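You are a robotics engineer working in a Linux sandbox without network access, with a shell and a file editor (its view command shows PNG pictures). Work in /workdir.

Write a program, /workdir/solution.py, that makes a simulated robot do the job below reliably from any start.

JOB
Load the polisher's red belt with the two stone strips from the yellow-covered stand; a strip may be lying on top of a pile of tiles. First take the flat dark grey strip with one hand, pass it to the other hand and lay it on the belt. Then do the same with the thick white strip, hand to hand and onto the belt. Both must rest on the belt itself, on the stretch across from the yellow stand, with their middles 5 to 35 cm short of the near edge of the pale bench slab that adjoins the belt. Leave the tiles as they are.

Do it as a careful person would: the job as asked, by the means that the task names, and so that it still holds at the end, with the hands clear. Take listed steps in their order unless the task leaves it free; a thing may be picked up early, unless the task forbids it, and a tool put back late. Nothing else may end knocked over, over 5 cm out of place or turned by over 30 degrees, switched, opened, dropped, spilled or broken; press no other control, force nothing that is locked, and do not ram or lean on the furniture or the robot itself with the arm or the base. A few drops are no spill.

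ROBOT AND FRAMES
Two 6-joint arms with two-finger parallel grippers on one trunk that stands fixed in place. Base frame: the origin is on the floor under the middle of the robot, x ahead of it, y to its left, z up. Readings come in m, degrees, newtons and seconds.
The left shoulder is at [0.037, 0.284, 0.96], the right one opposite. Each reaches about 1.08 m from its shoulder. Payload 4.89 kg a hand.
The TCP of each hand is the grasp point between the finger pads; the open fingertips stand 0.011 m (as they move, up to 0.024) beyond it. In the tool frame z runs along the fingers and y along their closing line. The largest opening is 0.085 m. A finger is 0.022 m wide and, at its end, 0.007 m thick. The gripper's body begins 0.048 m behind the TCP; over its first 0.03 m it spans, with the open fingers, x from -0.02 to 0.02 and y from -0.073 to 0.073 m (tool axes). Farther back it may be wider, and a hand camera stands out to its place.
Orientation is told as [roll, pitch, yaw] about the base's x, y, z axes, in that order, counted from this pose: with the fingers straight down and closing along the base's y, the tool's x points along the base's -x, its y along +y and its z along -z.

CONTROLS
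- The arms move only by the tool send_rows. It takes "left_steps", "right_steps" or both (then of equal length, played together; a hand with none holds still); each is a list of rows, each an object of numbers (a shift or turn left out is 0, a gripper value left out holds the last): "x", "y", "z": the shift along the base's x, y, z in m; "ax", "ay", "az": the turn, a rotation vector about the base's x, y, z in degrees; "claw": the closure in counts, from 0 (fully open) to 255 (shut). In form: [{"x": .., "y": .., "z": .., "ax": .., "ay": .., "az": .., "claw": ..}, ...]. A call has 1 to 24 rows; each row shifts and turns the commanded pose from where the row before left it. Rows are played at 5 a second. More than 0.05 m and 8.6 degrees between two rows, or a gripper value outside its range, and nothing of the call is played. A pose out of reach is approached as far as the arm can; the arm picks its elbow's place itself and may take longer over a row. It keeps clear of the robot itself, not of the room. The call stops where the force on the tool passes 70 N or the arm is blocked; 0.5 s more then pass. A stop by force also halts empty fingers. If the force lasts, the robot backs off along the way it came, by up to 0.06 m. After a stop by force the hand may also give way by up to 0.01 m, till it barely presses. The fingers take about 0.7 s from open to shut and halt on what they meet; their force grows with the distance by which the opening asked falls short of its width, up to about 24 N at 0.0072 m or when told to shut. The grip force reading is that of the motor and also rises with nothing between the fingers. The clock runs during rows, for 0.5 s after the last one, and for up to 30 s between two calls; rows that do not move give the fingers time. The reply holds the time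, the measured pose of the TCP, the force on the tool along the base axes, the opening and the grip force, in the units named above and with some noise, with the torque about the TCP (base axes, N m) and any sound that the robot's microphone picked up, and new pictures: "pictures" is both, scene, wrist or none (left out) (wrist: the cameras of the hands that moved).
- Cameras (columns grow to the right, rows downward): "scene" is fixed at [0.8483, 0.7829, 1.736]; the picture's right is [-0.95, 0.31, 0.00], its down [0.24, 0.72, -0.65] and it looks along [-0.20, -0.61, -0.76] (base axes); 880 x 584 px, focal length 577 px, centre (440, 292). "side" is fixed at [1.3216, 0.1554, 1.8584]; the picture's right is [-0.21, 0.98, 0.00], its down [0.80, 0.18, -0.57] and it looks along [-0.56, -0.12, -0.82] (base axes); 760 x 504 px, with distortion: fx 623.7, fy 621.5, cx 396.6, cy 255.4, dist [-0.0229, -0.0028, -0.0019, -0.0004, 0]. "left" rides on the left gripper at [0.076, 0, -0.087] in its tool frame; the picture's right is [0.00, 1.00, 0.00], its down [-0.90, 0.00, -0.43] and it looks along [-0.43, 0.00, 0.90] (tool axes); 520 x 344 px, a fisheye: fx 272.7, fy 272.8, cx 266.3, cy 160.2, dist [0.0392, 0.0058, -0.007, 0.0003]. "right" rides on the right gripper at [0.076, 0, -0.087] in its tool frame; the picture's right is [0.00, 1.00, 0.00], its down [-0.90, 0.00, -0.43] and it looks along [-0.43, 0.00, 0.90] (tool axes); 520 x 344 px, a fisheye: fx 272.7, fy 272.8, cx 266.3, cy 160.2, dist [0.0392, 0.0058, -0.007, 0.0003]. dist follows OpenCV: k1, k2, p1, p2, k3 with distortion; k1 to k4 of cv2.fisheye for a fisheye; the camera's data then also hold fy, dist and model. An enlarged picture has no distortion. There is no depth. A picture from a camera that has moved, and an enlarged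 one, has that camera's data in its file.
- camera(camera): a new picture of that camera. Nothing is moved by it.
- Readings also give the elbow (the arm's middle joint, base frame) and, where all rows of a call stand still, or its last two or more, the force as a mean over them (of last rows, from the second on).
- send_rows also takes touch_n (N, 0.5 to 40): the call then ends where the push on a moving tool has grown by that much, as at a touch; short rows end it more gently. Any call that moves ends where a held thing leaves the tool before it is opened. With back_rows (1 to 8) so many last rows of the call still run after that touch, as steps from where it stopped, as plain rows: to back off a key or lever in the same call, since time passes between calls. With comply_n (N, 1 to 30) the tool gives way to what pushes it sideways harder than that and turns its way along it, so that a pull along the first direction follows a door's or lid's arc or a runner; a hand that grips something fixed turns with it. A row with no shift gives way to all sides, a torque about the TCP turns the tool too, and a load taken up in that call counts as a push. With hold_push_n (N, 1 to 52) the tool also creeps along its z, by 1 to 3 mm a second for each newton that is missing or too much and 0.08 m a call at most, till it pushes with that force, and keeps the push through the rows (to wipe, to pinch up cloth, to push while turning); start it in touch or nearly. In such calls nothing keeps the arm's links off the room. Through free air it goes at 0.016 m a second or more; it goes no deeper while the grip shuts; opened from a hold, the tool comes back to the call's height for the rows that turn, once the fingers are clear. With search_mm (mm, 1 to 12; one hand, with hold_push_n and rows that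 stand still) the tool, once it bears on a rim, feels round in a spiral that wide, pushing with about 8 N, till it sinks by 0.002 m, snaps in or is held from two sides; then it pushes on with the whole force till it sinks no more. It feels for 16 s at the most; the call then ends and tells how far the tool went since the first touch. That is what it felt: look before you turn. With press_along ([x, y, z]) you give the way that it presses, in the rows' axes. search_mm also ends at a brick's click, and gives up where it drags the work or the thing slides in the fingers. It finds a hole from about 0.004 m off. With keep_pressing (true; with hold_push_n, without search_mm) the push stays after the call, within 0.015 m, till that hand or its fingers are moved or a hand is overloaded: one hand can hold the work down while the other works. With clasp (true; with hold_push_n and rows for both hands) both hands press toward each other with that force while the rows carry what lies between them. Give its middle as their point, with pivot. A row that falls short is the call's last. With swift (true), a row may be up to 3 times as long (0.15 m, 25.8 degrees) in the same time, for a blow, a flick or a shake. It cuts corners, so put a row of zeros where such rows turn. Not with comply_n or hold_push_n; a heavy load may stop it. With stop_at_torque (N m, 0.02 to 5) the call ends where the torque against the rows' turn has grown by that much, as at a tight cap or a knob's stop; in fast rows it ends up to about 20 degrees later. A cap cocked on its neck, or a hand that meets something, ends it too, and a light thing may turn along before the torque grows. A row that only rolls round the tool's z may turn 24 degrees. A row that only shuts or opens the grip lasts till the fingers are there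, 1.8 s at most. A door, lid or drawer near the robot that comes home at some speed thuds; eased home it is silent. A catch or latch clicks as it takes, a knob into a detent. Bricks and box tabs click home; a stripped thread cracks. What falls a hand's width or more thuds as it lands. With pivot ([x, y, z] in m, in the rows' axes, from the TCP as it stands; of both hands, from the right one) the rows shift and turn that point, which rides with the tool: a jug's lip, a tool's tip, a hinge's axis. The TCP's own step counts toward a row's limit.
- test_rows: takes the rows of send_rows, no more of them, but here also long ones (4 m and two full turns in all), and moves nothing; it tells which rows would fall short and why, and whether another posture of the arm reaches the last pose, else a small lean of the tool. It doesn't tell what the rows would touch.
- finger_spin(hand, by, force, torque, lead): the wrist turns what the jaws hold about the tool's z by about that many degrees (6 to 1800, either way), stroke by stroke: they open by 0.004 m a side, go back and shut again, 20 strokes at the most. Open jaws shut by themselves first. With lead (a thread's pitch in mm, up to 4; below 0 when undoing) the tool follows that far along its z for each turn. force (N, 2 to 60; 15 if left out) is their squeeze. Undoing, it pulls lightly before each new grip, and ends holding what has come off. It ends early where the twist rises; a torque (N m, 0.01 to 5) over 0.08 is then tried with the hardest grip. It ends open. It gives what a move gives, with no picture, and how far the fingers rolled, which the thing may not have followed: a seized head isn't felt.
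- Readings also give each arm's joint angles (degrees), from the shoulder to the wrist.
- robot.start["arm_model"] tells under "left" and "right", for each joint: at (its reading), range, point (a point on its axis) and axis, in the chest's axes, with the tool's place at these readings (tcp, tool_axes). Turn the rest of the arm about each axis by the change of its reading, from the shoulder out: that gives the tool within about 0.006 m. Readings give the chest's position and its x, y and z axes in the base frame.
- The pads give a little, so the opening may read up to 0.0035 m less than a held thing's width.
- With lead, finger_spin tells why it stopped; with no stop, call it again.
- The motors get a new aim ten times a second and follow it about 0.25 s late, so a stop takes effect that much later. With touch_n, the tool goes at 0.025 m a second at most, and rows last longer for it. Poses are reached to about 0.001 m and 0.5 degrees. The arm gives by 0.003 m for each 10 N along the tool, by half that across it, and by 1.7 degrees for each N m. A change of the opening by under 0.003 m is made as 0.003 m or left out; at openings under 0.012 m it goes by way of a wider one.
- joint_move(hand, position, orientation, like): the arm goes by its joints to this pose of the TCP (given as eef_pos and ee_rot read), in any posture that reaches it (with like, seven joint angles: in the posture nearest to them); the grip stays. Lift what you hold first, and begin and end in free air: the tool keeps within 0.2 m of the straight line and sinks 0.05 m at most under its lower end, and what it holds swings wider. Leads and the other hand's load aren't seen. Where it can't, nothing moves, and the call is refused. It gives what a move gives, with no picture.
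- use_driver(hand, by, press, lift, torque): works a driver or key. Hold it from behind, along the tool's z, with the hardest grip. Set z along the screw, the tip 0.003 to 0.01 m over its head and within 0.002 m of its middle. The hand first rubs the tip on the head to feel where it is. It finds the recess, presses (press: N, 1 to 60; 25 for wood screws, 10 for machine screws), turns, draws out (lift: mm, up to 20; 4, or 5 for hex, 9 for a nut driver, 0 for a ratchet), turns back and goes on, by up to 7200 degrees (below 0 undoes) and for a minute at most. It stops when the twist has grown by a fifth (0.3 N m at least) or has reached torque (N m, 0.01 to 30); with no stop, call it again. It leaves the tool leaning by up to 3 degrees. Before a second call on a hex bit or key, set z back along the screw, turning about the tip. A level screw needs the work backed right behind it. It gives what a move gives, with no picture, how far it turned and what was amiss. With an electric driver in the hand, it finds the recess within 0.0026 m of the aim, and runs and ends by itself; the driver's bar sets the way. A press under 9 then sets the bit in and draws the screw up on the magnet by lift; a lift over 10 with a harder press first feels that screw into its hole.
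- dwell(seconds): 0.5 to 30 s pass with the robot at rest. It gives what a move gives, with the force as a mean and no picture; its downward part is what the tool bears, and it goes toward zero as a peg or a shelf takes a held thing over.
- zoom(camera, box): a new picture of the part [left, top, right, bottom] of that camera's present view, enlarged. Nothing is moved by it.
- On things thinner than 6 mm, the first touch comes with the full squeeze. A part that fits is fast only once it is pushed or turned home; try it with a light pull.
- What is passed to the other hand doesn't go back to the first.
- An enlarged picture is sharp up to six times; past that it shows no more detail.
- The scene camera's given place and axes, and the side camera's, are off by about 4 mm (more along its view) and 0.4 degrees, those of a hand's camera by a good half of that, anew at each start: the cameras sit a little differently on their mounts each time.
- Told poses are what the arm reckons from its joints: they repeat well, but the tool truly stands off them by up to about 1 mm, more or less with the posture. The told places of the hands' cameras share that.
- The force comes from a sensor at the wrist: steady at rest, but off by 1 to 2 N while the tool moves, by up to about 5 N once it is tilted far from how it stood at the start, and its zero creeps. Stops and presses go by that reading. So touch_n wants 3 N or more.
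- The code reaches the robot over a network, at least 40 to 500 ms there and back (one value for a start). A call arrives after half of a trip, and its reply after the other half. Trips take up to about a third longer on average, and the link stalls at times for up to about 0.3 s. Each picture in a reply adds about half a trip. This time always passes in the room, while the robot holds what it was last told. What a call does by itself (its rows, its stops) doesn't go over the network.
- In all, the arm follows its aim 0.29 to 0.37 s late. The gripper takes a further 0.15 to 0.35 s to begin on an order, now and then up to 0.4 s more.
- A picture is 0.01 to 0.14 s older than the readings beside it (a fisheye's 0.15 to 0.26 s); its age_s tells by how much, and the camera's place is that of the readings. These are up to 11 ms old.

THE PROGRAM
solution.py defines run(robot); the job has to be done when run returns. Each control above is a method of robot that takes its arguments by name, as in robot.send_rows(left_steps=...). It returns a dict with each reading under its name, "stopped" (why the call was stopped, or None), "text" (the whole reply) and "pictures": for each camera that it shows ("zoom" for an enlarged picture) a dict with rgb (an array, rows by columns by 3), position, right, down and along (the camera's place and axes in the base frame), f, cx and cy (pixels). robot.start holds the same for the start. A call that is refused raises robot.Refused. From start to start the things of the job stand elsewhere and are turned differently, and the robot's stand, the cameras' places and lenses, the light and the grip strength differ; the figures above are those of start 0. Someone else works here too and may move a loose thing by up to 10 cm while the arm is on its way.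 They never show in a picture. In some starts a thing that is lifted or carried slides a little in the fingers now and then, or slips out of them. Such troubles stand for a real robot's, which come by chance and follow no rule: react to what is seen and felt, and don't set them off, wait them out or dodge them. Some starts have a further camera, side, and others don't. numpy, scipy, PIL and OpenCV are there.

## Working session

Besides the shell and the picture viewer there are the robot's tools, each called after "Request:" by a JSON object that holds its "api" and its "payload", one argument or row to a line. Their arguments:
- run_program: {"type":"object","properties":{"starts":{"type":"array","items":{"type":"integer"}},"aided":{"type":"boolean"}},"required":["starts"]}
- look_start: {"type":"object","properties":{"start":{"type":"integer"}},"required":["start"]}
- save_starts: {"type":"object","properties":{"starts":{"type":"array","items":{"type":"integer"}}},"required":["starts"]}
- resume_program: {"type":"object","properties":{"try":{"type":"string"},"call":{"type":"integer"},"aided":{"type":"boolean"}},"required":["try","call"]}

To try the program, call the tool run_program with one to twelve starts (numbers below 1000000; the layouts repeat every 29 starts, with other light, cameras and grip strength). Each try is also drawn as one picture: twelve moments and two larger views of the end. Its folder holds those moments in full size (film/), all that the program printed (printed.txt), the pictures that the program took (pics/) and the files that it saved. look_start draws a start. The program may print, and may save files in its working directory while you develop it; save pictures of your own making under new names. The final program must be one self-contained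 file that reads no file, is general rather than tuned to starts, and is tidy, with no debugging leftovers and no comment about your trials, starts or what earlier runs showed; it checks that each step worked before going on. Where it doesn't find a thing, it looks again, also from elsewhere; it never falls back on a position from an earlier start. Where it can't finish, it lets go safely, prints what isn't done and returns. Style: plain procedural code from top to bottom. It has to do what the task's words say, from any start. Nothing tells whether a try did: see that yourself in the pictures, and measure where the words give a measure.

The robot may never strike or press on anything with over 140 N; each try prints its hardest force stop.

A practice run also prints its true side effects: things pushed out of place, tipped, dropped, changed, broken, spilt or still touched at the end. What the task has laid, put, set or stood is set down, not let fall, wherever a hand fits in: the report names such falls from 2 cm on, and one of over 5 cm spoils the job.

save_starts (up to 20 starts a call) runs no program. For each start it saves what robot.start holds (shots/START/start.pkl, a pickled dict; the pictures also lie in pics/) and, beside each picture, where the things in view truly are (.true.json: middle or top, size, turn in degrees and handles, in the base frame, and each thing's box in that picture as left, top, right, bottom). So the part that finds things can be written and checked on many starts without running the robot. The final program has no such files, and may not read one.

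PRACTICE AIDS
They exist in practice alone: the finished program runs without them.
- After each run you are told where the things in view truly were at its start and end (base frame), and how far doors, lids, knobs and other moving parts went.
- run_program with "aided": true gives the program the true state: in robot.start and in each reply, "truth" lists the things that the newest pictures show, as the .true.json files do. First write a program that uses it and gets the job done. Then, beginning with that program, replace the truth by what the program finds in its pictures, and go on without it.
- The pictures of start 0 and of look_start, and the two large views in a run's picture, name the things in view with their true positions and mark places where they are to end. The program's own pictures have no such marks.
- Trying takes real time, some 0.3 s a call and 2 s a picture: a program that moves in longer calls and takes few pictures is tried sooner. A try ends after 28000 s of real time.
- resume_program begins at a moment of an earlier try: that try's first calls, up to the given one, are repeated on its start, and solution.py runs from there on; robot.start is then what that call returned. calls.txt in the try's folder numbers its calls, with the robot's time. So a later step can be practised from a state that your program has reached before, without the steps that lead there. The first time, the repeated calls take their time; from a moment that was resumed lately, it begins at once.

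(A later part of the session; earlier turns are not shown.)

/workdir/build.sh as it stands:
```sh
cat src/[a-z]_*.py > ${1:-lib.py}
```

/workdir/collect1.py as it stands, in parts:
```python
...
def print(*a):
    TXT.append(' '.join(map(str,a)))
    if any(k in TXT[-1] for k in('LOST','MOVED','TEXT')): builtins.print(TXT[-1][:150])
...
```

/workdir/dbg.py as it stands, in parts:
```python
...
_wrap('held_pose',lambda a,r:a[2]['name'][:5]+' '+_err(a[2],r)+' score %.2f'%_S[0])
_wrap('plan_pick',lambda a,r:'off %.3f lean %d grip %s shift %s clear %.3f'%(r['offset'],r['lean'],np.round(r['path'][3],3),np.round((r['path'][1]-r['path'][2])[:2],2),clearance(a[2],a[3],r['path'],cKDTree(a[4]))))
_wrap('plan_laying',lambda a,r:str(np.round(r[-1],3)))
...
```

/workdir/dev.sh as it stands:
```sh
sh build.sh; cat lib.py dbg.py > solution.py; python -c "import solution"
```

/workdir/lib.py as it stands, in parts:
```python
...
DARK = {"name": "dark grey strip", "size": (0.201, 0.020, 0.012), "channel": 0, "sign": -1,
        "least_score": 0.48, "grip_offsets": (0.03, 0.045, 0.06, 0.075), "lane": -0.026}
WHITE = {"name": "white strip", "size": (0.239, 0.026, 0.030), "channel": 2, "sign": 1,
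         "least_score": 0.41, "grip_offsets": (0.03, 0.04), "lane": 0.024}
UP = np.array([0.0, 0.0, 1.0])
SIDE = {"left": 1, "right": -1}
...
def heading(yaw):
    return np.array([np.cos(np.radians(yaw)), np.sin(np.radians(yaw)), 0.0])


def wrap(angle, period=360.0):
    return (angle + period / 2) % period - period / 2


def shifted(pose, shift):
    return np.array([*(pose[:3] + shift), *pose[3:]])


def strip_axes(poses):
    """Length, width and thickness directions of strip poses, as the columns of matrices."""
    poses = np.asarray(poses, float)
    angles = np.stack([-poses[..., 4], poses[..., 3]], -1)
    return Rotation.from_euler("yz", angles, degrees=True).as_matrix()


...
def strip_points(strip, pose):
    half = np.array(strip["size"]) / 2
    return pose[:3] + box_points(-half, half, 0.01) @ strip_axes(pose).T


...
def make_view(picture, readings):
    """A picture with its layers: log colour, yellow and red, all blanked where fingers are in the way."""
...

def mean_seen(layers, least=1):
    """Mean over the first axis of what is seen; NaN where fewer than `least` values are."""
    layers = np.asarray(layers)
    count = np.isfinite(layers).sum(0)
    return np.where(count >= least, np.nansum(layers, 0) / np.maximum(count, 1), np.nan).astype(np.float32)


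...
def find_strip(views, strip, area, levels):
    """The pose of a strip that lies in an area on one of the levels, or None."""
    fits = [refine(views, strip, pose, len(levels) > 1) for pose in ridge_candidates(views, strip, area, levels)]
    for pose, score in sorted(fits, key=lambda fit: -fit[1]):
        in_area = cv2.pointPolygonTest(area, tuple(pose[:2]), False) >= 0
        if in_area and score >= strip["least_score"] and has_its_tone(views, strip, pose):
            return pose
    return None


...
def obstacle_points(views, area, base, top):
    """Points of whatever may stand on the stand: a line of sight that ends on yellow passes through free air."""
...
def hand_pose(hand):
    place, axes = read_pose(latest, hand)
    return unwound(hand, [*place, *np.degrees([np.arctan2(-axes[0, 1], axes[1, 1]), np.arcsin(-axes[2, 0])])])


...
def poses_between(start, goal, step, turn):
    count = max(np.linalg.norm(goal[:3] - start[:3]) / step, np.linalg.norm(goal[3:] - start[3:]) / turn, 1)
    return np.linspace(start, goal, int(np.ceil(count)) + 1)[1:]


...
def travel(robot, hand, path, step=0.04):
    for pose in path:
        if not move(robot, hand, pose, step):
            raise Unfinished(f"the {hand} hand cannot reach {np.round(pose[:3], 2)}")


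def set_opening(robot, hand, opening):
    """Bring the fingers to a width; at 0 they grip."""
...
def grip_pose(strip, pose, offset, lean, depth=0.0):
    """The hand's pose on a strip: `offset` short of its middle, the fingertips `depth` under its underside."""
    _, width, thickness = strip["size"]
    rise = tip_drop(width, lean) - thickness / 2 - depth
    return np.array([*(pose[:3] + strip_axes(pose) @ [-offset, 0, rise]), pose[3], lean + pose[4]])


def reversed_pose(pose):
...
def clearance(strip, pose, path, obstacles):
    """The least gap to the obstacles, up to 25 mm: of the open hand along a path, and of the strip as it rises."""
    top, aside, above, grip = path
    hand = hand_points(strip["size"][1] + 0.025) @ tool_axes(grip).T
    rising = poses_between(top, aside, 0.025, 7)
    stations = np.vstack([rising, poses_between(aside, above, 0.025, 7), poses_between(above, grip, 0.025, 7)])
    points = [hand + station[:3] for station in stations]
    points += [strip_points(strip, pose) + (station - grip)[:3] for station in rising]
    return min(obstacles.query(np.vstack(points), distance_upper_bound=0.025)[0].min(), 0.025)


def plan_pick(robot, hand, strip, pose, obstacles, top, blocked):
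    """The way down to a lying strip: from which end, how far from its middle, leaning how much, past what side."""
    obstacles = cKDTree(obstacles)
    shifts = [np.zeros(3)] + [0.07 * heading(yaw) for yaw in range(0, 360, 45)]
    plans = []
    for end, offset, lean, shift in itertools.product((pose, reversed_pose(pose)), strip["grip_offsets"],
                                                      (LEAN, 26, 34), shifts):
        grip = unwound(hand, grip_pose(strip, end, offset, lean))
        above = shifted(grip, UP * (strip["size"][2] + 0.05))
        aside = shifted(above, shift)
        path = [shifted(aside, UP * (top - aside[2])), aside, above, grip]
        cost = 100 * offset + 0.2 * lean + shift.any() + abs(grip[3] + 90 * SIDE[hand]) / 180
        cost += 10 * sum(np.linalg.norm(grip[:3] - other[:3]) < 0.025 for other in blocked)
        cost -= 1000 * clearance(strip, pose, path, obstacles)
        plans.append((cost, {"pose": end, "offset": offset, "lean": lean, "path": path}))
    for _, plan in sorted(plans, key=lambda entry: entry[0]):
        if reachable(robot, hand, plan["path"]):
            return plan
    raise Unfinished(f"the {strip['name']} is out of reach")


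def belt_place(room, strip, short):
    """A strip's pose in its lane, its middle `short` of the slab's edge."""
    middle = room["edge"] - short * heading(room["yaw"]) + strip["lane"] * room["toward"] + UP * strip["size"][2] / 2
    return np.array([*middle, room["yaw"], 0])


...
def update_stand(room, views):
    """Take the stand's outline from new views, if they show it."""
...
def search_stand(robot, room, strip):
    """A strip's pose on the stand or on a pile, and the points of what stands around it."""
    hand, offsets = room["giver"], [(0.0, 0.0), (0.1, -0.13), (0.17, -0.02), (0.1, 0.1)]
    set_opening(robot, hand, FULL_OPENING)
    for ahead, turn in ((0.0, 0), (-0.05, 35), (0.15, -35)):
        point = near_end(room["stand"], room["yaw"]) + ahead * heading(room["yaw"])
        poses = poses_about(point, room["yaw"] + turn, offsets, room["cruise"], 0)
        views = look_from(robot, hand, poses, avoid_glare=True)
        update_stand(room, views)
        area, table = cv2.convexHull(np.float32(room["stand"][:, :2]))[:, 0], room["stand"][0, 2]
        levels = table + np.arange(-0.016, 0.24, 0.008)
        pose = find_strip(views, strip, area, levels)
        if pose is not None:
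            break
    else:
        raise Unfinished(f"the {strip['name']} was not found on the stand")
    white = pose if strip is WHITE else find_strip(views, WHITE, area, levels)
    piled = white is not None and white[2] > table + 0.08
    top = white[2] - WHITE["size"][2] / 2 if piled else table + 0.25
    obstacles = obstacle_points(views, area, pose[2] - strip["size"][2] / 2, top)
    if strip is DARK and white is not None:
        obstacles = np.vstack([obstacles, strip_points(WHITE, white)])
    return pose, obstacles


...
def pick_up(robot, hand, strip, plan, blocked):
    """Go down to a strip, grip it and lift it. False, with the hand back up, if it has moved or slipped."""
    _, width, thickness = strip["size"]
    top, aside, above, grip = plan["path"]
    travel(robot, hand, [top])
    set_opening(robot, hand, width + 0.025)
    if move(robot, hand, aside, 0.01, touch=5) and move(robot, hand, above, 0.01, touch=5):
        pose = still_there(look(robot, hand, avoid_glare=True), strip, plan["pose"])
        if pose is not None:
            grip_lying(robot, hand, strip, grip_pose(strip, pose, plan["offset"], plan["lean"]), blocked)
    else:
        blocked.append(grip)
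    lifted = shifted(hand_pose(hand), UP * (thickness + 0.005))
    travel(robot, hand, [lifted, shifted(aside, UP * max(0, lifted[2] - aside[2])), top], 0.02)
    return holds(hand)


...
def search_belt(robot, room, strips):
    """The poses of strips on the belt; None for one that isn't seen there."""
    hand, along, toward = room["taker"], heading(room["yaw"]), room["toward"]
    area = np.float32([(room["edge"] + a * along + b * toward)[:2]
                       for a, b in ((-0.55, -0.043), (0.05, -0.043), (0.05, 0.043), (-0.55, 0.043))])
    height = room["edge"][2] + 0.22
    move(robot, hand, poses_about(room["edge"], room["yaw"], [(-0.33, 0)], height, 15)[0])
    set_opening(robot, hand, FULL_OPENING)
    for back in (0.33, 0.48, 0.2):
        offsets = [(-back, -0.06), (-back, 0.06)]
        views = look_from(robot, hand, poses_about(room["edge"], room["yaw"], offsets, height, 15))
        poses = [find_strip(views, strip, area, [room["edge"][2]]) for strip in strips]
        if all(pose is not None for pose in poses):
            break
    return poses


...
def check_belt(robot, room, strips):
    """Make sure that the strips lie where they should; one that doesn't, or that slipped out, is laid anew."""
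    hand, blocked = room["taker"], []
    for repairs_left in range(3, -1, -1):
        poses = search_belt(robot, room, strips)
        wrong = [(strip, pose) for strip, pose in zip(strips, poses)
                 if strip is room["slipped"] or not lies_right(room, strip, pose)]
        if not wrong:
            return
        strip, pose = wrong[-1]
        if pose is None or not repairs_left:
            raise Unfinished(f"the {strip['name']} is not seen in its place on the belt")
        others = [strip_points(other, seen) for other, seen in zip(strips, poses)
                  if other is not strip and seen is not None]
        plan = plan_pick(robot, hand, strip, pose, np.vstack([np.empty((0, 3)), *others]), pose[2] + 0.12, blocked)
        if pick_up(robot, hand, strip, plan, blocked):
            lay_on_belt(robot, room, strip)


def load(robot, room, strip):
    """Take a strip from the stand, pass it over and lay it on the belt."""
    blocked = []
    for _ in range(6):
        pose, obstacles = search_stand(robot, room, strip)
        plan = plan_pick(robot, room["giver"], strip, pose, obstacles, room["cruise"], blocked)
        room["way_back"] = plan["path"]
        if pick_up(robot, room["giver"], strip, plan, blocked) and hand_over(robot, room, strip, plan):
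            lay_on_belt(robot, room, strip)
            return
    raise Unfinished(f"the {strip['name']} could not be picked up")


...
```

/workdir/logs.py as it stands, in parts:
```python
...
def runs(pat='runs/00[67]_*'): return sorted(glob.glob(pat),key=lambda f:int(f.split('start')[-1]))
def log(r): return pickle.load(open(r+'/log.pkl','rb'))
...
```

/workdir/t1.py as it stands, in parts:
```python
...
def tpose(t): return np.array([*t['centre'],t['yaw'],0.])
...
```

View /workdir/v/m1.png

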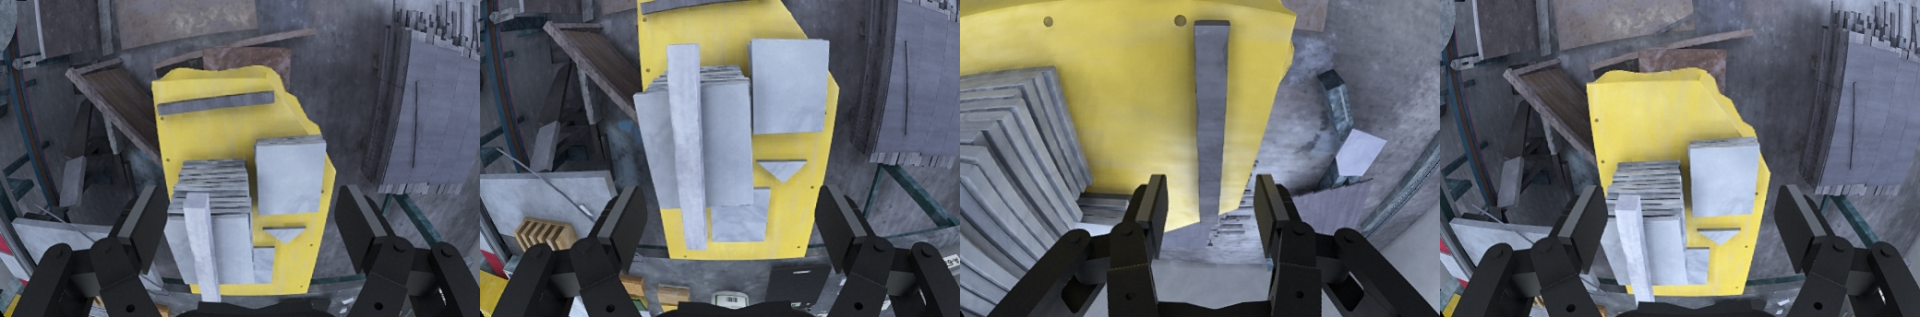

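```bash
cd /workdir && python - <<'EOF'
def sub(f,a,b):
    s=open(f).read();assert s.count(a)==1,(f,a,s.count(a));open(f,'w').write(s.replace(a,b))
sub('src/e_plan.py','''    rising = poses_between(top, aside, 0.025, 7)
    stations = np.vstack([rising, poses_between(aside, above, 0.025, 7), poses_between(above, grip, 0.025, 7)])
''','''    rising = np.vstack([poses_between(top, aside, 0.025, 7), poses_between(aside, above, 0.025, 7)])
    stations = np.vstack([rising, poses_between(above, grip, 0.025, 7)])
''')
sub('src/e_plan.py','''def plan_pick(robot, hand, strip, pose, obstacles, top, blocked):
    """The way down to a lying strip: from which end, how far from its middle, leaning how much, past what side."""
    obstacles = cKDTree(obstacles)
    shifts = [np.zeros(3)] + [0.07 * heading(yaw) for yaw in range(0, 360, 45)]
''','''def plan_pick(robot, hand, strip, pose, area, obstacles, top, blocked):
    """The way down to a lying strip: from which end, how far from its middle, leaning how much, past what side.

    The best way has room for the hand and doesn't swing the strip out past the rim of the area that it lies in.
    """
    obstacles = cKDTree(obstacles)
    shifts = [np.zeros(3)] + [size * heading(yaw) for size in (0.03, 0.07) for yaw in range(0, 360, 45)]
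''')
sub('src/e_plan.py','''        cost = 100 * offset + 0.2 * lean + shift.any() + abs(grip[3] + 90 * SIDE[hand]) / 180
''','''        cost = 100 * offset + 0.2 * lean + 20 * np.linalg.norm(shift) + abs(grip[3] + 90 * SIDE[hand]) / 180
        cost += 300 * max(0.04 - cv2.pointPolygonTest(area, tuple((pose[:3] + shift)[:2]), True), 0)
''')
sub('src/e_plan.py','''        cost -= 1000 * clearance(strip, pose, path, obstacles)
''','''        cost += np.interp(clearance(strip, pose, path, obstacles), [0, 0.015, 0.025], [40, 3, 0])
''')
sub('src/f_job.py','''    """A strip's pose on the stand or on a pile, and the points of what stands around it."""''','''    """A strip's pose on the stand or on a pile, the stand's outline, and the points of what stands around."""''')
sub('src/f_job.py','    return pose, obstacles\n','    return pose, area, obstacles\n')
sub('src/f_job.py','''        pose, obstacles = search_stand(robot, room, strip)
        plan = plan_pick(robot, room["giver"], strip, pose, obstacles, room["cruise"], blocked)
''','''        pose, area, obstacles = search_stand(robot, room, strip)
        plan = plan_pick(robot, room["giver"], strip, pose, area, obstacles, room["cruise"], blocked)
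''')
sub('src/f_job.py','''    lifted = shifted(hand_pose(hand), UP * (thickness + 0.005))
    travel(robot, hand, [lifted, shifted(aside, UP * max(0, lifted[2] - aside[2])), top], 0.02)
''','''    height = max(hand_pose(hand)[2] + 0.01, above[2])
    way_up = [shifted(pose, UP * (height - pose[2])) for pose in (hand_pose(hand), aside)]
    travel(robot, hand, [*way_up, top], 0.02)
''')
sub('src/f_job.py','''    _, width, thickness = strip["size"]
    top, aside, above, grip = plan["path"]
    travel(robot, hand, [top])
    set_opening(robot, hand, width + 0.025)
''','''    top, aside, above, grip = plan["path"]
    travel(robot, hand, [top])
    set_opening(robot, hand, strip["size"][1] + 0.025)
''')
sub('src/f_job.py','''    hand, along, toward = room["taker"], heading(room["yaw"]), room["toward"]
    area = np.float32([(room["edge"] + a * along + b * toward)[:2]
                       for a, b in ((-0.55, -0.043), (0.05, -0.043), (0.05, 0.043), (-0.55, 0.043))])
    height = room["edge"][2] + 0.22
''','''    hand, height = room["taker"], room["edge"][2] + 0.22
''')
sub('src/f_job.py','find_strip(views, strip, area, [room["edge"][2]])','find_strip(views, strip, belt_area(room), [room["edge"][2]])')
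sub('src/f_job.py','''        plan = plan_pick(robot, hand, strip, pose, np.vstack([np.empty((0, 3)), *others]), pose[2] + 0.12, blocked)
''','''        obstacles = np.vstack([np.empty((0, 3)), *others])
        plan = plan_pick(robot, hand, strip, pose, belt_area(room), obstacles, pose[2] + 0.12, blocked)
''')
sub('src/e_plan.py','''def belt_place(room, strip, short):''','''def belt_area(room):
    """The outline of the belt's top across from the stand."""
    return np.float32([(room["edge"] + a * heading(room["yaw"]) + b * room["toward"])[:2]
                       for a, b in ((-0.55, -0.043), (0.05, -0.043), (0.05, 0.043), (-0.55, 0.043))])


def belt_place(room, strip, short):''')
sub('dbg.py',"clear %.3f'%(r['offset']","clear %.3f'%(r['offset']")
sub('dbg.py',"cKDTree(a[4])","cKDTree(a[5])")
EOF
sh build.sh; awk 'length>120' lib.py
cat > t20.py <<'EOF'
from logs import *
import lib
from lib import *
from t1 import tpose
import sys,time
lib.reachable=lambda *a:True
np.set_printoptions(precision=3,suppress=True,linewidth=200)
seen=set()
for r in (runs('runs/010_*')+runs('runs/011_*')+runs('runs/016_*')+runs('runs/026_*'))[int(sys.argv[1])::2]:
    s=int(r.split('start')[-1])
    if s%29 in seen: continue
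    seen.add(s%29)
    L=log(r);g=[e for e in L if e['tag']=='search_stand'][:4]
    views=[make_view(e['pics']['left'],e['read']) for e in g]
    T={t['name']:t for e in g for t in e['truth']}
    pose,white=tpose(T['broken stone strip']),tpose(T['stone strip'])
    room={'stand':np.array([[*white[:2],0.80]])};update_stand(room,views)
    area, table = cv2.convexHull(np.float32(room["stand"][:, :2]))[:, 0], room["stand"][0, 2]
    ob=np.vstack([obstacle_points(views,area,0.8,white[2]-0.015),strip_points(WHITE,white)])
    t=time.process_time();p=plan_pick(None,'left',DARK,pose,area,ob,1.14,[]);t=time.process_time()-t
    sh=(p['path'][1]-p['path'][2])[:2]
    print('%4d'%s,((pose-white)[:2]@strip_axes(white)[:2,:2]),'%4d'%wrap(pose[3]-white[3],180),'off %.3f lean %d'%(p['offset'],p['lean']),sh,'clear %.3f'%clearance(DARK,pose,p['path'],cKDTree(ob)),'in %.3f -> %.3f'%(cv2.pointPolygonTest(area,tuple(pose[:2]),True),cv2.pointPolygonTest(area,tuple(pose[:2]+sh),True)),'%.1fs'%t,flush=True)
EOF
(python t20.py 0 > v/a0.txt 2>&1 &  python t20.py 1 > v/a1.txt 2>&1; wait); cat v/a0.txt v/a1.txt
```

```text
  16 [-0.178  0.003]  -82 off 0.045 lean 18 [ 0.021 -0.021] clear 0.024 in 0.055 -> 0.055 2.6s
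  40 [-0.186  0.001]   80 off 0.030 lean 18 [ 0.   -0.03] clear 0.025 in 0.051 -> 0.053 2.4s
  42 [-0.158  0.057]   87 off 0.075 lean 26 [-0.021 -0.021] clear 0.020 in 0.075 -> 0.055 2.9s
  44 [-0.18  -0.032]  -86 off 0.030 lean 18 [0. 0.] clear 0.025 in 0.060 -> 0.060 2.4s
  47 [-0.202 -0.009]   80 off 0.030 lean 18 [ 0.021 -0.021] clear 0.025 in 0.038 -> 0.059 2.4s
  50 [-0.193 -0.02 ]  -79 off 0.030 lean 18 [ 0.   -0.03] clear 0.025 in 0.046 -> 0.047 2.2s
  52 [-0.176  0.005]  -83 off 0.045 lean 18 [-0.021 -0.021] clear 0.023 in 0.060 -> 0.040 2.8s
  54 [-0.195  0.02 ]   77 off 0.030 lean 18 [ 0.   -0.03] clear 0.024 in 0.045 -> 0.045 2.5s
  56 [-0.182 -0.021]   73 off 0.030 lean 18 [0. 0.] clear 0.022 in 0.058 -> 0.058 2.8s
  58 [-0.204  0.014]   80 off 0.030 lean 18 [ 0.021 -0.021] clear 0.025 in 0.032 -> 0.055 2.4s
  60 [-0.192 -0.02 ]   65 off 0.030 lean 18 [0. 0.] clear 0.025 in 0.046 -> 0.046 2.8s
  62 [-0.17  -0.035]   58 off 0.030 lean 18 [-0.03  0.  ] clear 0.025 in 0.065 -> 0.040 3.2s
  65 [-0.189 -0.021]  -83 off 0.030 lean 18 [ 0.   -0.03] clear 0.025 in 0.049 -> 0.051 2.5s
  67 [-0.164 -0.009]  -84 off 0.030 lean 18 [-0.021  0.021] clear 0.015 in 0.066 -> 0.045 2.7s
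  77 [-0.171 -0.013]  -89 off 0.030 lean 18 [ 0.   -0.03] clear 0.025 in 0.059 -> 0.057 2.7s
 122 [-0.181  0.033]   87 off 0.060 lean 18 [ 0.   -0.03] clear 0.022 in 0.059 -> 0.059 2.6s
 153 [-0.183  0.008]   72 off 0.030 lean 18 [0. 0.] clear 0.019 in 0.057 -> 0.057 2.7s
 179 [-0.198 -0.032]   88 off 0.030 lean 18 [0. 0.] clear 0.025 in 0.042 -> 0.042 2.3s
  19 [-0.171 -0.013]  -89 off 0.030 lean 18 [-0.021 -0.021] clear 0.023 in 0.067 -> 0.047 2.5s
  41 [-0.194 -0.023]   82 off 0.030 lean 18 [0. 0.] clear 0.025 in 0.045 -> 0.045 2.3s
  43 [-0.185 -0.024]   75 off 0.030 lean 18 [0. 0.] clear 0.025 in 0.045 -> 0.045 2.6s
  46 [-0.187  0.005]  -84 off 0.045 lean 18 [ 0.   -0.03] clear 0.024 in 0.050 -> 0.053 2.4s
  49 [-0.198  0.006]  -76 off 0.030 lean 18 [0. 0.] clear 0.025 in 0.032 -> 0.032 2.4s
  51 [-0.188 -0.024]  -78 off 0.030 lean 18 [ 0.   -0.03] clear 0.025 in 0.051 -> 0.046 2.3s
  53 [-0.162 -0.018]  -86 off 0.030 lean 18 [0. 0.] clear 0.015 in 0.076 -> 0.076 3.1s
  55 [-0.181  0.013]  -88 off 0.045 lean 18 [ 0.   -0.03] clear 0.021 in 0.056 -> 0.058 2.6s
  57 [-0.205 -0.006]   82 off 0.030 lean 18 [ 0.021 -0.021] clear 0.025 in 0.032 -> 0.055 2.4s
  59 [-0.185 -0.001]   81 off 0.030 lean 18 [ 0.   -0.03] clear 0.025 in 0.053 -> 0.055 2.7s
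  61 [-0.164 -0.04 ]   50 off 0.030 lean 18 [-0.021  0.021] clear 0.014 in 0.060 -> 0.055 3.4s
  63 [-0.198 -0.032]   88 off 0.030 lean 18 [0. 0.] clear 0.025 in 0.042 -> 0.042 2.4s
  64 [-0.181  0.033]   87 off 0.060 lean 18 [ 0.   -0.03] clear 0.022 in 0.053 -> 0.055 2.6s
  66 [-0.183  0.008]   72 off 0.030 lean 18 [0. 0.] clear 0.014 in 0.054 -> 0.054 2.9s
  68 [-0.207  0.016]  -89 off 0.045 lean 18 [ 0.021 -0.021] clear 0.025 in 0.030 -> 0.052 2.5s
  74 [-0.179  0.004]  -82 off 0.030 lean 18 [0. 0.] clear 0.018 in 0.054 -> 0.054 2.7s
 166 [-0.193 -0.02 ]  -79 off 0.030 lean 18 [ 0.021 -0.021] clear 0.025 in 0.037 -> 0.058 2.3s
2008 [-0.189 -0.021]  -83 off 0.030 lean 18 [ 0.   -0.03] clear 0.025 in 0.041 -> 0.041 2.4s
```

```bash
cd /workdir && python - <<'EOF'
def sub(f,a,b):
    s=open(f).read();assert s.count(a)==1,(f,a,s.count(a));open(f,'w').write(s.replace(a,b))
sub('src/e_plan.py','''        cost += 300 * max(0.04 - cv2.pointPolygonTest(area, tuple((pose[:3] + shift)[:2]), True), 0)
''','''        cost += 300 * max(min(inset(area, pose), 0.045) - inset(area, shifted(pose, shift)), 0)
''')
sub('src/e_plan.py','[0, 0.015, 0.025], [40, 3, 0]','[0, 0.018, 0.025], [45, 3, 0]')
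sub('src/b_see.py','''        in_area = cv2.pointPolygonTest(area, tuple(pose[:2]), False) >= 0
        if in_area and score''','''        if inset(area, pose) >= 0 and score''')
sub('src/b_see.py','''def mean_seen(layers''','''def inset(area, pose):
    """How far within the rim of an area a pose lies; below 0 outside it."""
    return cv2.pointPolygonTest(area, tuple(pose[:2]), True)


def mean_seen(layers''')
EOF
sh dev.sh; awk 'length>120' lib.py
(python t20.py 0 > v/a0.txt 2>&1 &  python t20.py 1 > v/a1.txt 2>&1; wait); cat v/a0.txt v/a1.txt | cut -c1-5,27-110
```

```text
  16 off 0.045 lean 18 [ 0.021 -0.021] clear 0.024 in 0.055 -> 0.055 2.7s
  40 off 0.030 lean 18 [ 0.   -0.03] clear 0.025 in 0.051 -> 0.053 2.5s
  42 off 0.075 lean 26 [-0.021 -0.021] clear 0.020 in 0.075 -> 0.055 2.9s
  44 off 0.030 lean 18 [0. 0.] clear 0.025 in 0.060 -> 0.060 2.4s
  47 off 0.030 lean 18 [0. 0.] clear 0.025 in 0.038 -> 0.038 2.4s
  50 off 0.030 lean 18 [ 0.   -0.03] clear 0.025 in 0.046 -> 0.047 2.3s
  52 off 0.045 lean 18 [ 0.   -0.03] clear 0.023 in 0.060 -> 0.062 2.5s
  54 off 0.030 lean 18 [ 0.   -0.03] clear 0.024 in 0.045 -> 0.045 2.4s
  56 off 0.030 lean 18 [0. 0.] clear 0.022 in 0.058 -> 0.058 2.7s
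  58 off 0.030 lean 18 [0. 0.] clear 0.024 in 0.032 -> 0.032 2.3s
  60 off 0.030 lean 18 [0. 0.] clear 0.025 in 0.046 -> 0.046 2.7s
  62 off 0.030 lean 18 [-0.03  0.  ] clear 0.025 in 0.065 -> 0.040 3.0s
  65 off 0.030 lean 18 [ 0.   -0.03] clear 0.025 in 0.049 -> 0.051 2.3s
  67 off 0.075 lean 18 [0. 0.] clear 0.025 in 0.066 -> 0.066 2.5s
  77 off 0.030 lean 18 [ 0.   -0.03] clear 0.025 in 0.059 -> 0.057 2.5s
 122 off 0.060 lean 18 [ 0.   -0.03] clear 0.022 in 0.059 -> 0.059 2.4s
 153 off 0.030 lean 18 [0. 0.] clear 0.019 in 0.057 -> 0.057 2.6s
 179 off 0.030 lean 18 [0. 0.] clear 0.025 in 0.042 -> 0.042 2.3s
  19 off 0.045 lean 18 [0. 0.] clear 0.025 in 0.067 -> 0.067 2.5s
  41 off 0.030 lean 18 [0. 0.] clear 0.025 in 0.045 -> 0.045 2.4s
  43 off 0.030 lean 18 [0. 0.] clear 0.025 in 0.045 -> 0.045 2.7s
  46 off 0.045 lean 18 [ 0.   -0.03] clear 0.024 in 0.050 -> 0.053 2.3s
  49 off 0.030 lean 18 [0. 0.] clear 0.025 in 0.032 -> 0.032 2.2s
  51 off 0.030 lean 18 [ 0.   -0.03] clear 0.025 in 0.051 -> 0.046 2.3s
  53 off 0.060 lean 18 [0. 0.] clear 0.022 in 0.076 -> 0.076 2.7s
  55 off 0.060 lean 18 [ 0.   -0.03] clear 0.025 in 0.056 -> 0.058 2.4s
  57 off 0.030 lean 18 [0. 0.] clear 0.025 in 0.032 -> 0.032 2.3s
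  59 off 0.030 lean 18 [ 0.   -0.03] clear 0.025 in 0.053 -> 0.055 2.6s
  61 off 0.030 lean 18 [-0.021  0.021] clear 0.014 in 0.060 -> 0.055 3.2s
  63 off 0.030 lean 18 [0. 0.] clear 0.025 in 0.042 -> 0.042 2.2s
  64 off 0.060 lean 18 [ 0.   -0.03] clear 0.022 in 0.053 -> 0.055 2.4s
  66 off 0.030 lean 18 [0. 0.] clear 0.014 in 0.054 -> 0.054 2.7s
  68 off 0.030 lean 18 [0. 0.] clear 0.018 in 0.030 -> 0.030 2.2s
  74 off 0.045 lean 18 [ 0.021 -0.021] clear 0.023 in 0.054 -> 0.054 2.6s
 166 off 0.030 lean 18 [ 0.   -0.03] clear 0.025 in 0.037 -> 0.037 2.1s
2008 off 0.030 lean 18 [ 0.   -0.03] clear 0.025 in 0.041 -> 0.041 2.3s
```

Request:
{"api": "run_program", "payload": {
  "starts": [42,67,53,55,61,66,68,52,16,62,64,3004],
  "aided": true
}}

```text
start 42: the program ran to its end; ended at 237 s after 128 calls; force stops 0; side effects: none; picture: runs/033_start42/film.png
truly, at the start (base frame, m): broken stone strip middle [0.711, 0.472, 0.806], turned -93.0 degrees; start of the belt top [0.8, -0.406, 0.83], turned -90.0 degrees; stone strip middle [0.869, 0.415, 0.984], turned 0.0 degrees
truly, at the end (base frame, m): broken stone strip middle [0.825, -0.437, 0.836], turned 0.0 degrees; start of the belt top [0.8, -0.406, 0.83], turned -90.0 degrees; stone strip middle [0.825, -0.387, 0.845], turned -180.0 degrees
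truly, parts that move: far guide roller turns from 0 (shut) to 360 (open) degrees: 0 at the start, 0 to 0 on the way, 0 at the end; near guide roller turns from 0 (shut) to 360 (open) degrees: 0 at the start, 0 to 0 on the way, 0 at the end
Both strips lie on the belt.

start 67: the program ran to its end; ended at 242 s after 128 calls; force stops 0; side effects: none; picture: runs/033_start67/film.png
truly, at the start (base frame, m): broken stone strip middle [0.755, 0.356, 0.806], turned -84.0 degrees; start of the belt top [0.85, -0.456, 0.83], turned -90.0 degrees; stone strip middle [0.919, 0.365, 0.984], turned 0.0 degrees; raw tile middle [0.918, 0.371, 0.964], turned -85.0 degrees
truly, at the end (base frame, m): broken stone strip middle [0.869, -0.491, 0.836], turned 0.0 degrees; start of the belt top [0.85, -0.456, 0.83], turned -90.0 degrees; stone strip middle [0.87, -0.442, 0.845], turned -180.0 degrees
truly, parts that move: far guide roller turns from 0 (shut) to 360 (open) degrees: 0 at the start, 0 to 0 on the way, 0 at the end; near guide roller turns from 0 (shut) to 360 (open) degrees: 0 at the start, 0 to 0 on the way, 0 at the end
Both strips lie on the belt.

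start 53: the program ran to its end; ended at 282 s after 128 calls; force stops 0; side effects: none; picture: runs/033_start53/film.png
truly, at the start (base frame, m): broken stone strip middle [0.707, 0.397, 0.806], turned -86.0 degrees; start of the belt top [0.8, -0.406, 0.83], turned -90.0 degrees; stone strip middle [0.869, 0.415, 0.984], turned 0.0 degrees
truly, at the end (base frame, m): broken stone strip middle [0.831, -0.443, 0.836], turned -1.0 degrees; start of the belt top [0.8, -0.406, 0.83], turned -90.0 degrees; stone strip middle [0.83, -0.394, 0.845], turned 180.0 degrees
truly, parts that move: far guide roller turns from 0 (shut) to 360 (open) degrees: 0 at the start, 0 to 0 on the way, 0 at the end; near guide roller turns from 0 (shut) to 360 (open) degrees: 0 at the start, 0 to 0 on the way, 0 at the end
Both strips lie on the belt.

start 55: the program ran to its end; ended at 222 s after 128 calls; force stops 0; side effects: none; picture: runs/033_start55/film.png
truly, at the start (base frame, m): broken stone strip middle [0.688, 0.428, 0.806], turned 92.0 degrees; start of the belt top [0.8, -0.406, 0.83], turned -90.0 degrees; stone strip middle [0.869, 0.415, 0.984], turned 0.0 degrees; raw tile middle [0.868, 0.421, 0.964], turned -85.0 degrees; raw tile middle [0.877, 0.42, 0.954], turned -87.0 degrees; raw tile middle [0.873, 0.422, 0.944], turned -88.0 degrees; raw tile middle [0.871, 0.423, 0.934], turned -87.0 degrees; raw tile middle [0.868, 0.423, 0.924], turned -88.0 degrees; raw tile middle [0.877, 0.421, 0.914], turned -88.0 degrees; raw tile middle [0.874, 0.419, 0.904], turned -88.0 degrees; raw tile middle [0.869, 0.419, 0.894], turned -89.0 degrees; raw tile middle [0.868, 0.418, 0.884], turned -87.0 degrees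; raw tile middle [0.877, 0.419, 0.874], turned -86.0 degrees; raw tile middle [0.873, 0.42, 0.864], turned -85.0 degrees; raw tile middle [0.871, 0.42, 0.854], turned -86.0 degrees; raw tile middle [0.867, 0.419, 0.845], turned -86.0 degrees
truly, at the end (base frame, m): broken stone strip middle [0.816, -0.437, 0.836], turned 180.0 degrees; start of the belt top [0.8, -0.406, 0.83], turned -90.0 degrees; stone strip middle [0.817, -0.388, 0.845], turned 180.0 degrees
truly, parts that move: far guide roller turns from 0 (shut) to 360 (open) degrees: 0 at the start, 0 to 0 on the way, 0 at the end; near guide roller turns from 0 (shut) to 360 (open) degrees: 0 at the start, 0 to 0 on the way, 0 at the end
Both strips lie on the belt.

start 61: the program ran to its end; ended at 444 s after 439 calls; force stops 0; side effects: none; picture: runs/033_start61/film.png
truly, at the start (base frame, m): broken stone strip middle [0.755, 0.375, 0.806], turned 50.0 degrees; start of the belt top [0.85, -0.406, 0.83], turned -90.0 degrees; stone strip middle [0.919, 0.415, 0.984], turned 0.0 degrees
truly, at the end (base frame, m): broken stone strip middle [0.939, -0.426, 0.836], turned -180.0 degrees; start of the belt top [0.85, -0.406, 0.83], turned -90.0 degrees; stone strip middle [0.87, -0.391, 0.845], turned 180.0 degrees
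truly, parts that move: far guide roller turns from 0 (shut) to 360 (open) degrees: 0 at the start, 0 to 0 on the way, 0 at the end; near guide roller turns from 0 (shut) to 360 (open) degrees: 0 at the start, 0 to 0 on the way, 0 at the end
Stopped: the dark grey strip is not seen in its place on the belt. Not done, or not checked: laying the white strip on the belt.

start 66: the program ran to its end; ended at 236 s after 131 calls; force stops 0; side effects: none; picture: runs/033_start66/film.png
truly, at the start (base frame, m): broken stone strip middle [0.686, 0.373, 0.806], turned -108.0 degrees; start of the belt top [0.8, -0.456, 0.83], turned -90.0 degrees; stone strip middle [0.869, 0.365, 0.984], turned 0.0 degrees; raw tile middle [0.868, 0.371, 0.964], turned -85.0 degrees; raw tile middle [0.877, 0.37, 0.954], turned -87.0 degrees; raw tile middle [0.873, 0.372, 0.944], turned -88.0 degrees; raw tile middle [0.871, 0.373, 0.934], turned -87.0 degrees; raw tile middle [0.868, 0.373, 0.924], turned -88.0 degrees; raw tile middle [0.877, 0.371, 0.914], turned -88.0 degrees; raw tile middle [0.874, 0.369, 0.904], turned -88.0 degrees
truly, at the end (base frame, m): broken stone strip middle [0.82, -0.489, 0.836], turned -1.0 degrees; start of the belt top [0.8, -0.456, 0.83], turned -90.0 degrees; stone strip middle [0.819, -0.44, 0.845], turned 180.0 degrees
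truly, parts that move: far guide roller turns from 0 (shut) to 360 (open) degrees: 0 at the start, 0 to 0 on the way, 0 at the end; near guide roller turns from 0 (shut) to 360 (open) degrees: 0 at the start, 0 to 0 on the way, 0 at the end
Both strips lie on the belt.

start 68: the program ran to its end; ended at 255 s after 127 calls; force stops 0; side effects: none; picture: runs/033_start68/film.png
truly, at the start (base frame, m): broken stone strip middle [0.712, 0.431, 0.806], turned 91.0 degrees; start of the belt top [0.85, -0.406, 0.83], turned -90.0 degrees; stone strip middle [0.919, 0.415, 0.984], turned 0.0 degrees
truly, at the end (base frame, m): broken stone strip middle [0.87, -0.441, 0.836], turned 0.0 degrees; start of the belt top [0.85, -0.406, 0.83], turned -90.0 degrees; stone strip middle [0.871, -0.39, 0.845], turned -180.0 degrees
truly, parts that move: far guide roller turns from 0 (shut) to 360 (open) degrees: 0 at the start, 0 to 0 on the way, 0 at the end; near guide roller turns from 0 (shut) to 360 (open) degrees: 0 at the start, 0 to 0 on the way, 0 at the end
Both strips lie on the belt.

start 52: the program ran to its end; ended at 221 s after 129 calls; force stops 0; side effects: none; picture: runs/033_start52/film.png
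truly, at the start (base frame, m): broken stone strip middle [0.693, 0.42, 0.806], turned -83.0 degrees; start of the belt top [0.8, -0.406, 0.83], turned -90.0 degrees; stone strip middle [0.869, 0.415, 0.984], turned 0.0 degrees; raw tile middle [0.868, 0.421, 0.964], turned -85.0 degrees; raw tile middle [0.877, 0.42, 0.954], turned -87.0 degrees; raw tile middle [0.873, 0.422, 0.944], turned -88.0 degrees; raw tile middle [0.871, 0.423, 0.934], turned -87.0 degrees
truly, at the end (base frame, m): broken stone strip middle [0.824, -0.438, 0.836], turned 0.0 degrees; start of the belt top [0.8, -0.406, 0.83], turned -90.0 degrees; stone strip middle [0.819, -0.389, 0.845], turned -179.0 degrees
truly, parts that move: far guide roller turns from 0 (shut) to 360 (open) degrees: 0 at the start, 0 to 0 on the way, 0 at the end; near guide roller turns from 0 (shut) to 360 (open) degrees: 0 at the start, 0 to 0 on the way, 0 at the end
Both strips lie on the belt.

start 16: the program ran to its end; ended at 273 s after 134 calls; force stops 0; side effects: none; picture: runs/033_start16/film.png
truly, at the start (base frame, m): broken stone strip middle [0.192, 0.713, 0.806], turned -37.0 degrees; start of the belt top [0.853, 0.208, 0.83], turned -45.0 degrees; stone strip middle [0.32, 0.837, 0.984], turned 45.0 degrees; raw tile middle [0.315, 0.841, 0.964], turned -40.0 degrees; raw tile middle [0.323, 0.847, 0.954], turned -42.0 degrees; raw tile middle [0.318, 0.845, 0.944], turned -43.0 degrees; raw tile middle [0.316, 0.845, 0.934], turned -42.0 degrees; raw tile middle [0.314, 0.843, 0.924], turned -43.0 degrees; raw tile middle [0.322, 0.848, 0.914], turned -43.0 degrees; raw tile middle [0.321, 0.844, 0.904], turned -42.0 degrees; raw tile middle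 [0.318, 0.84, 0.894], turned -44.0 degrees; raw tile middle [0.317, 0.839, 0.884], turned -42.0 degrees; raw tile middle [0.324, 0.846, 0.874], turned -41.0 degrees; raw tile middle [0.32, 0.844, 0.864], turned -40.0 degrees; raw tile middle [0.318, 0.843, 0.854], turned -41.0 degrees; raw tile middle [0.316, 0.839, 0.845], turned -41.0 degrees
truly, at the end (base frame, m): broken stone strip middle [0.851, 0.152, 0.836], turned 45.0 degrees; start of the belt top [0.853, 0.208, 0.83], turned -45.0 degrees; stone strip middle [0.821, 0.193, 0.845], turned -135.0 degrees
truly, parts that move: far guide roller turns from 0 (shut) to 360 (open) degrees: 0 at the start, 0 to 0 on the way, 0 at the end; tail drum turns from 0 (shut) to 360 (open) degrees: 0 at the start, 0 to 0 on the way, 0 at the end
Both strips lie on the belt.

start 62: the program ran to its end; ended at 242 s after 127 calls; force stops 0; side effects: none; picture: runs/033_start62/film.png
truly, at the start (base frame, m): broken stone strip middle [0.699, 0.38, 0.806], turned 58.0 degrees; start of the belt top [0.8, -0.406, 0.83], turned -90.0 degrees; stone strip middle [0.869, 0.415, 0.984], turned 0.0 degrees
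truly, at the end (base frame, m): broken stone strip middle [0.817, -0.439, 0.836], turned -180.0 degrees; start of the belt top [0.8, -0.406, 0.83], turned -90.0 degrees; stone strip middle [0.819, -0.389, 0.845], turned 180.0 degrees
truly, parts that move: far guide roller turns from 0 (shut) to 360 (open) degrees: 0 at the start, 0 to 0 on the way, 0 at the end; near guide roller turns from 0 (shut) to 360 (open) degrees: 0 at the start, 0 to 0 on the way, 0 at the end
Both strips lie on the belt.

start 64: the program ran to its end; ended at 325 s after 160 calls; force stops 0; side effects: none; picture: runs/033_start64/film.png
truly, at the start (base frame, m): broken stone strip middle [0.688, 0.448, 0.806], turned 87.0 degrees; start of the belt top [0.8, -0.406, 0.83], turned -90.0 degrees; stone strip middle [0.869, 0.415, 0.984], turned 0.0 degrees; raw tile middle [0.868, 0.421, 0.964], turned -85.0 degrees
truly, at the end (base frame, m): broken stone strip middle [0.82, -0.439, 0.836], turned 180.0 degrees; start of the belt top [0.8, -0.406, 0.83], turned -90.0 degrees; stone strip middle [0.82, -0.389, 0.845], turned 180.0 degrees
truly, parts that move: far guide roller turns from 0 (shut) to 360 (open) degrees: 0 at the start, 0 to 0 on the way, 0 at the end; near guide roller turns from 0 (shut) to 360 (open) degrees: 0 at the start, 0 to 0 on the way, 0 at the end
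Both strips lie on the belt.

start 3004: the program ran to its end; ended at 228 s after 128 calls; force stops 0; side effects: none; picture: runs/033_start3004/film.png
truly, at the start (base frame, m): broken stone strip middle [0.732, 0.47, 0.806], turned -84.0 degrees; start of the belt top [0.85, -0.356, 0.83], turned -90.0 degrees; stone strip middle [0.919, 0.465, 0.984], turned 0.0 degrees
truly, at the end (base frame, m): broken stone strip middle [0.883, -0.393, 0.836], turned 0.0 degrees; start of the belt top [0.85, -0.356, 0.83], turned -90.0 degrees; stone strip middle [0.883, -0.343, 0.845], turned -180.0 degrees
truly, parts that move: far guide roller turns from 0 (shut) to 360 (open) degrees: 0 at the start, 0 to 0 on the way, 0 at the end; near guide roller turns from 0 (shut) to 360 (open) degrees: 0 at the start, 0 to 0 on the way, 0 at the end
Both strips lie on the belt.
```

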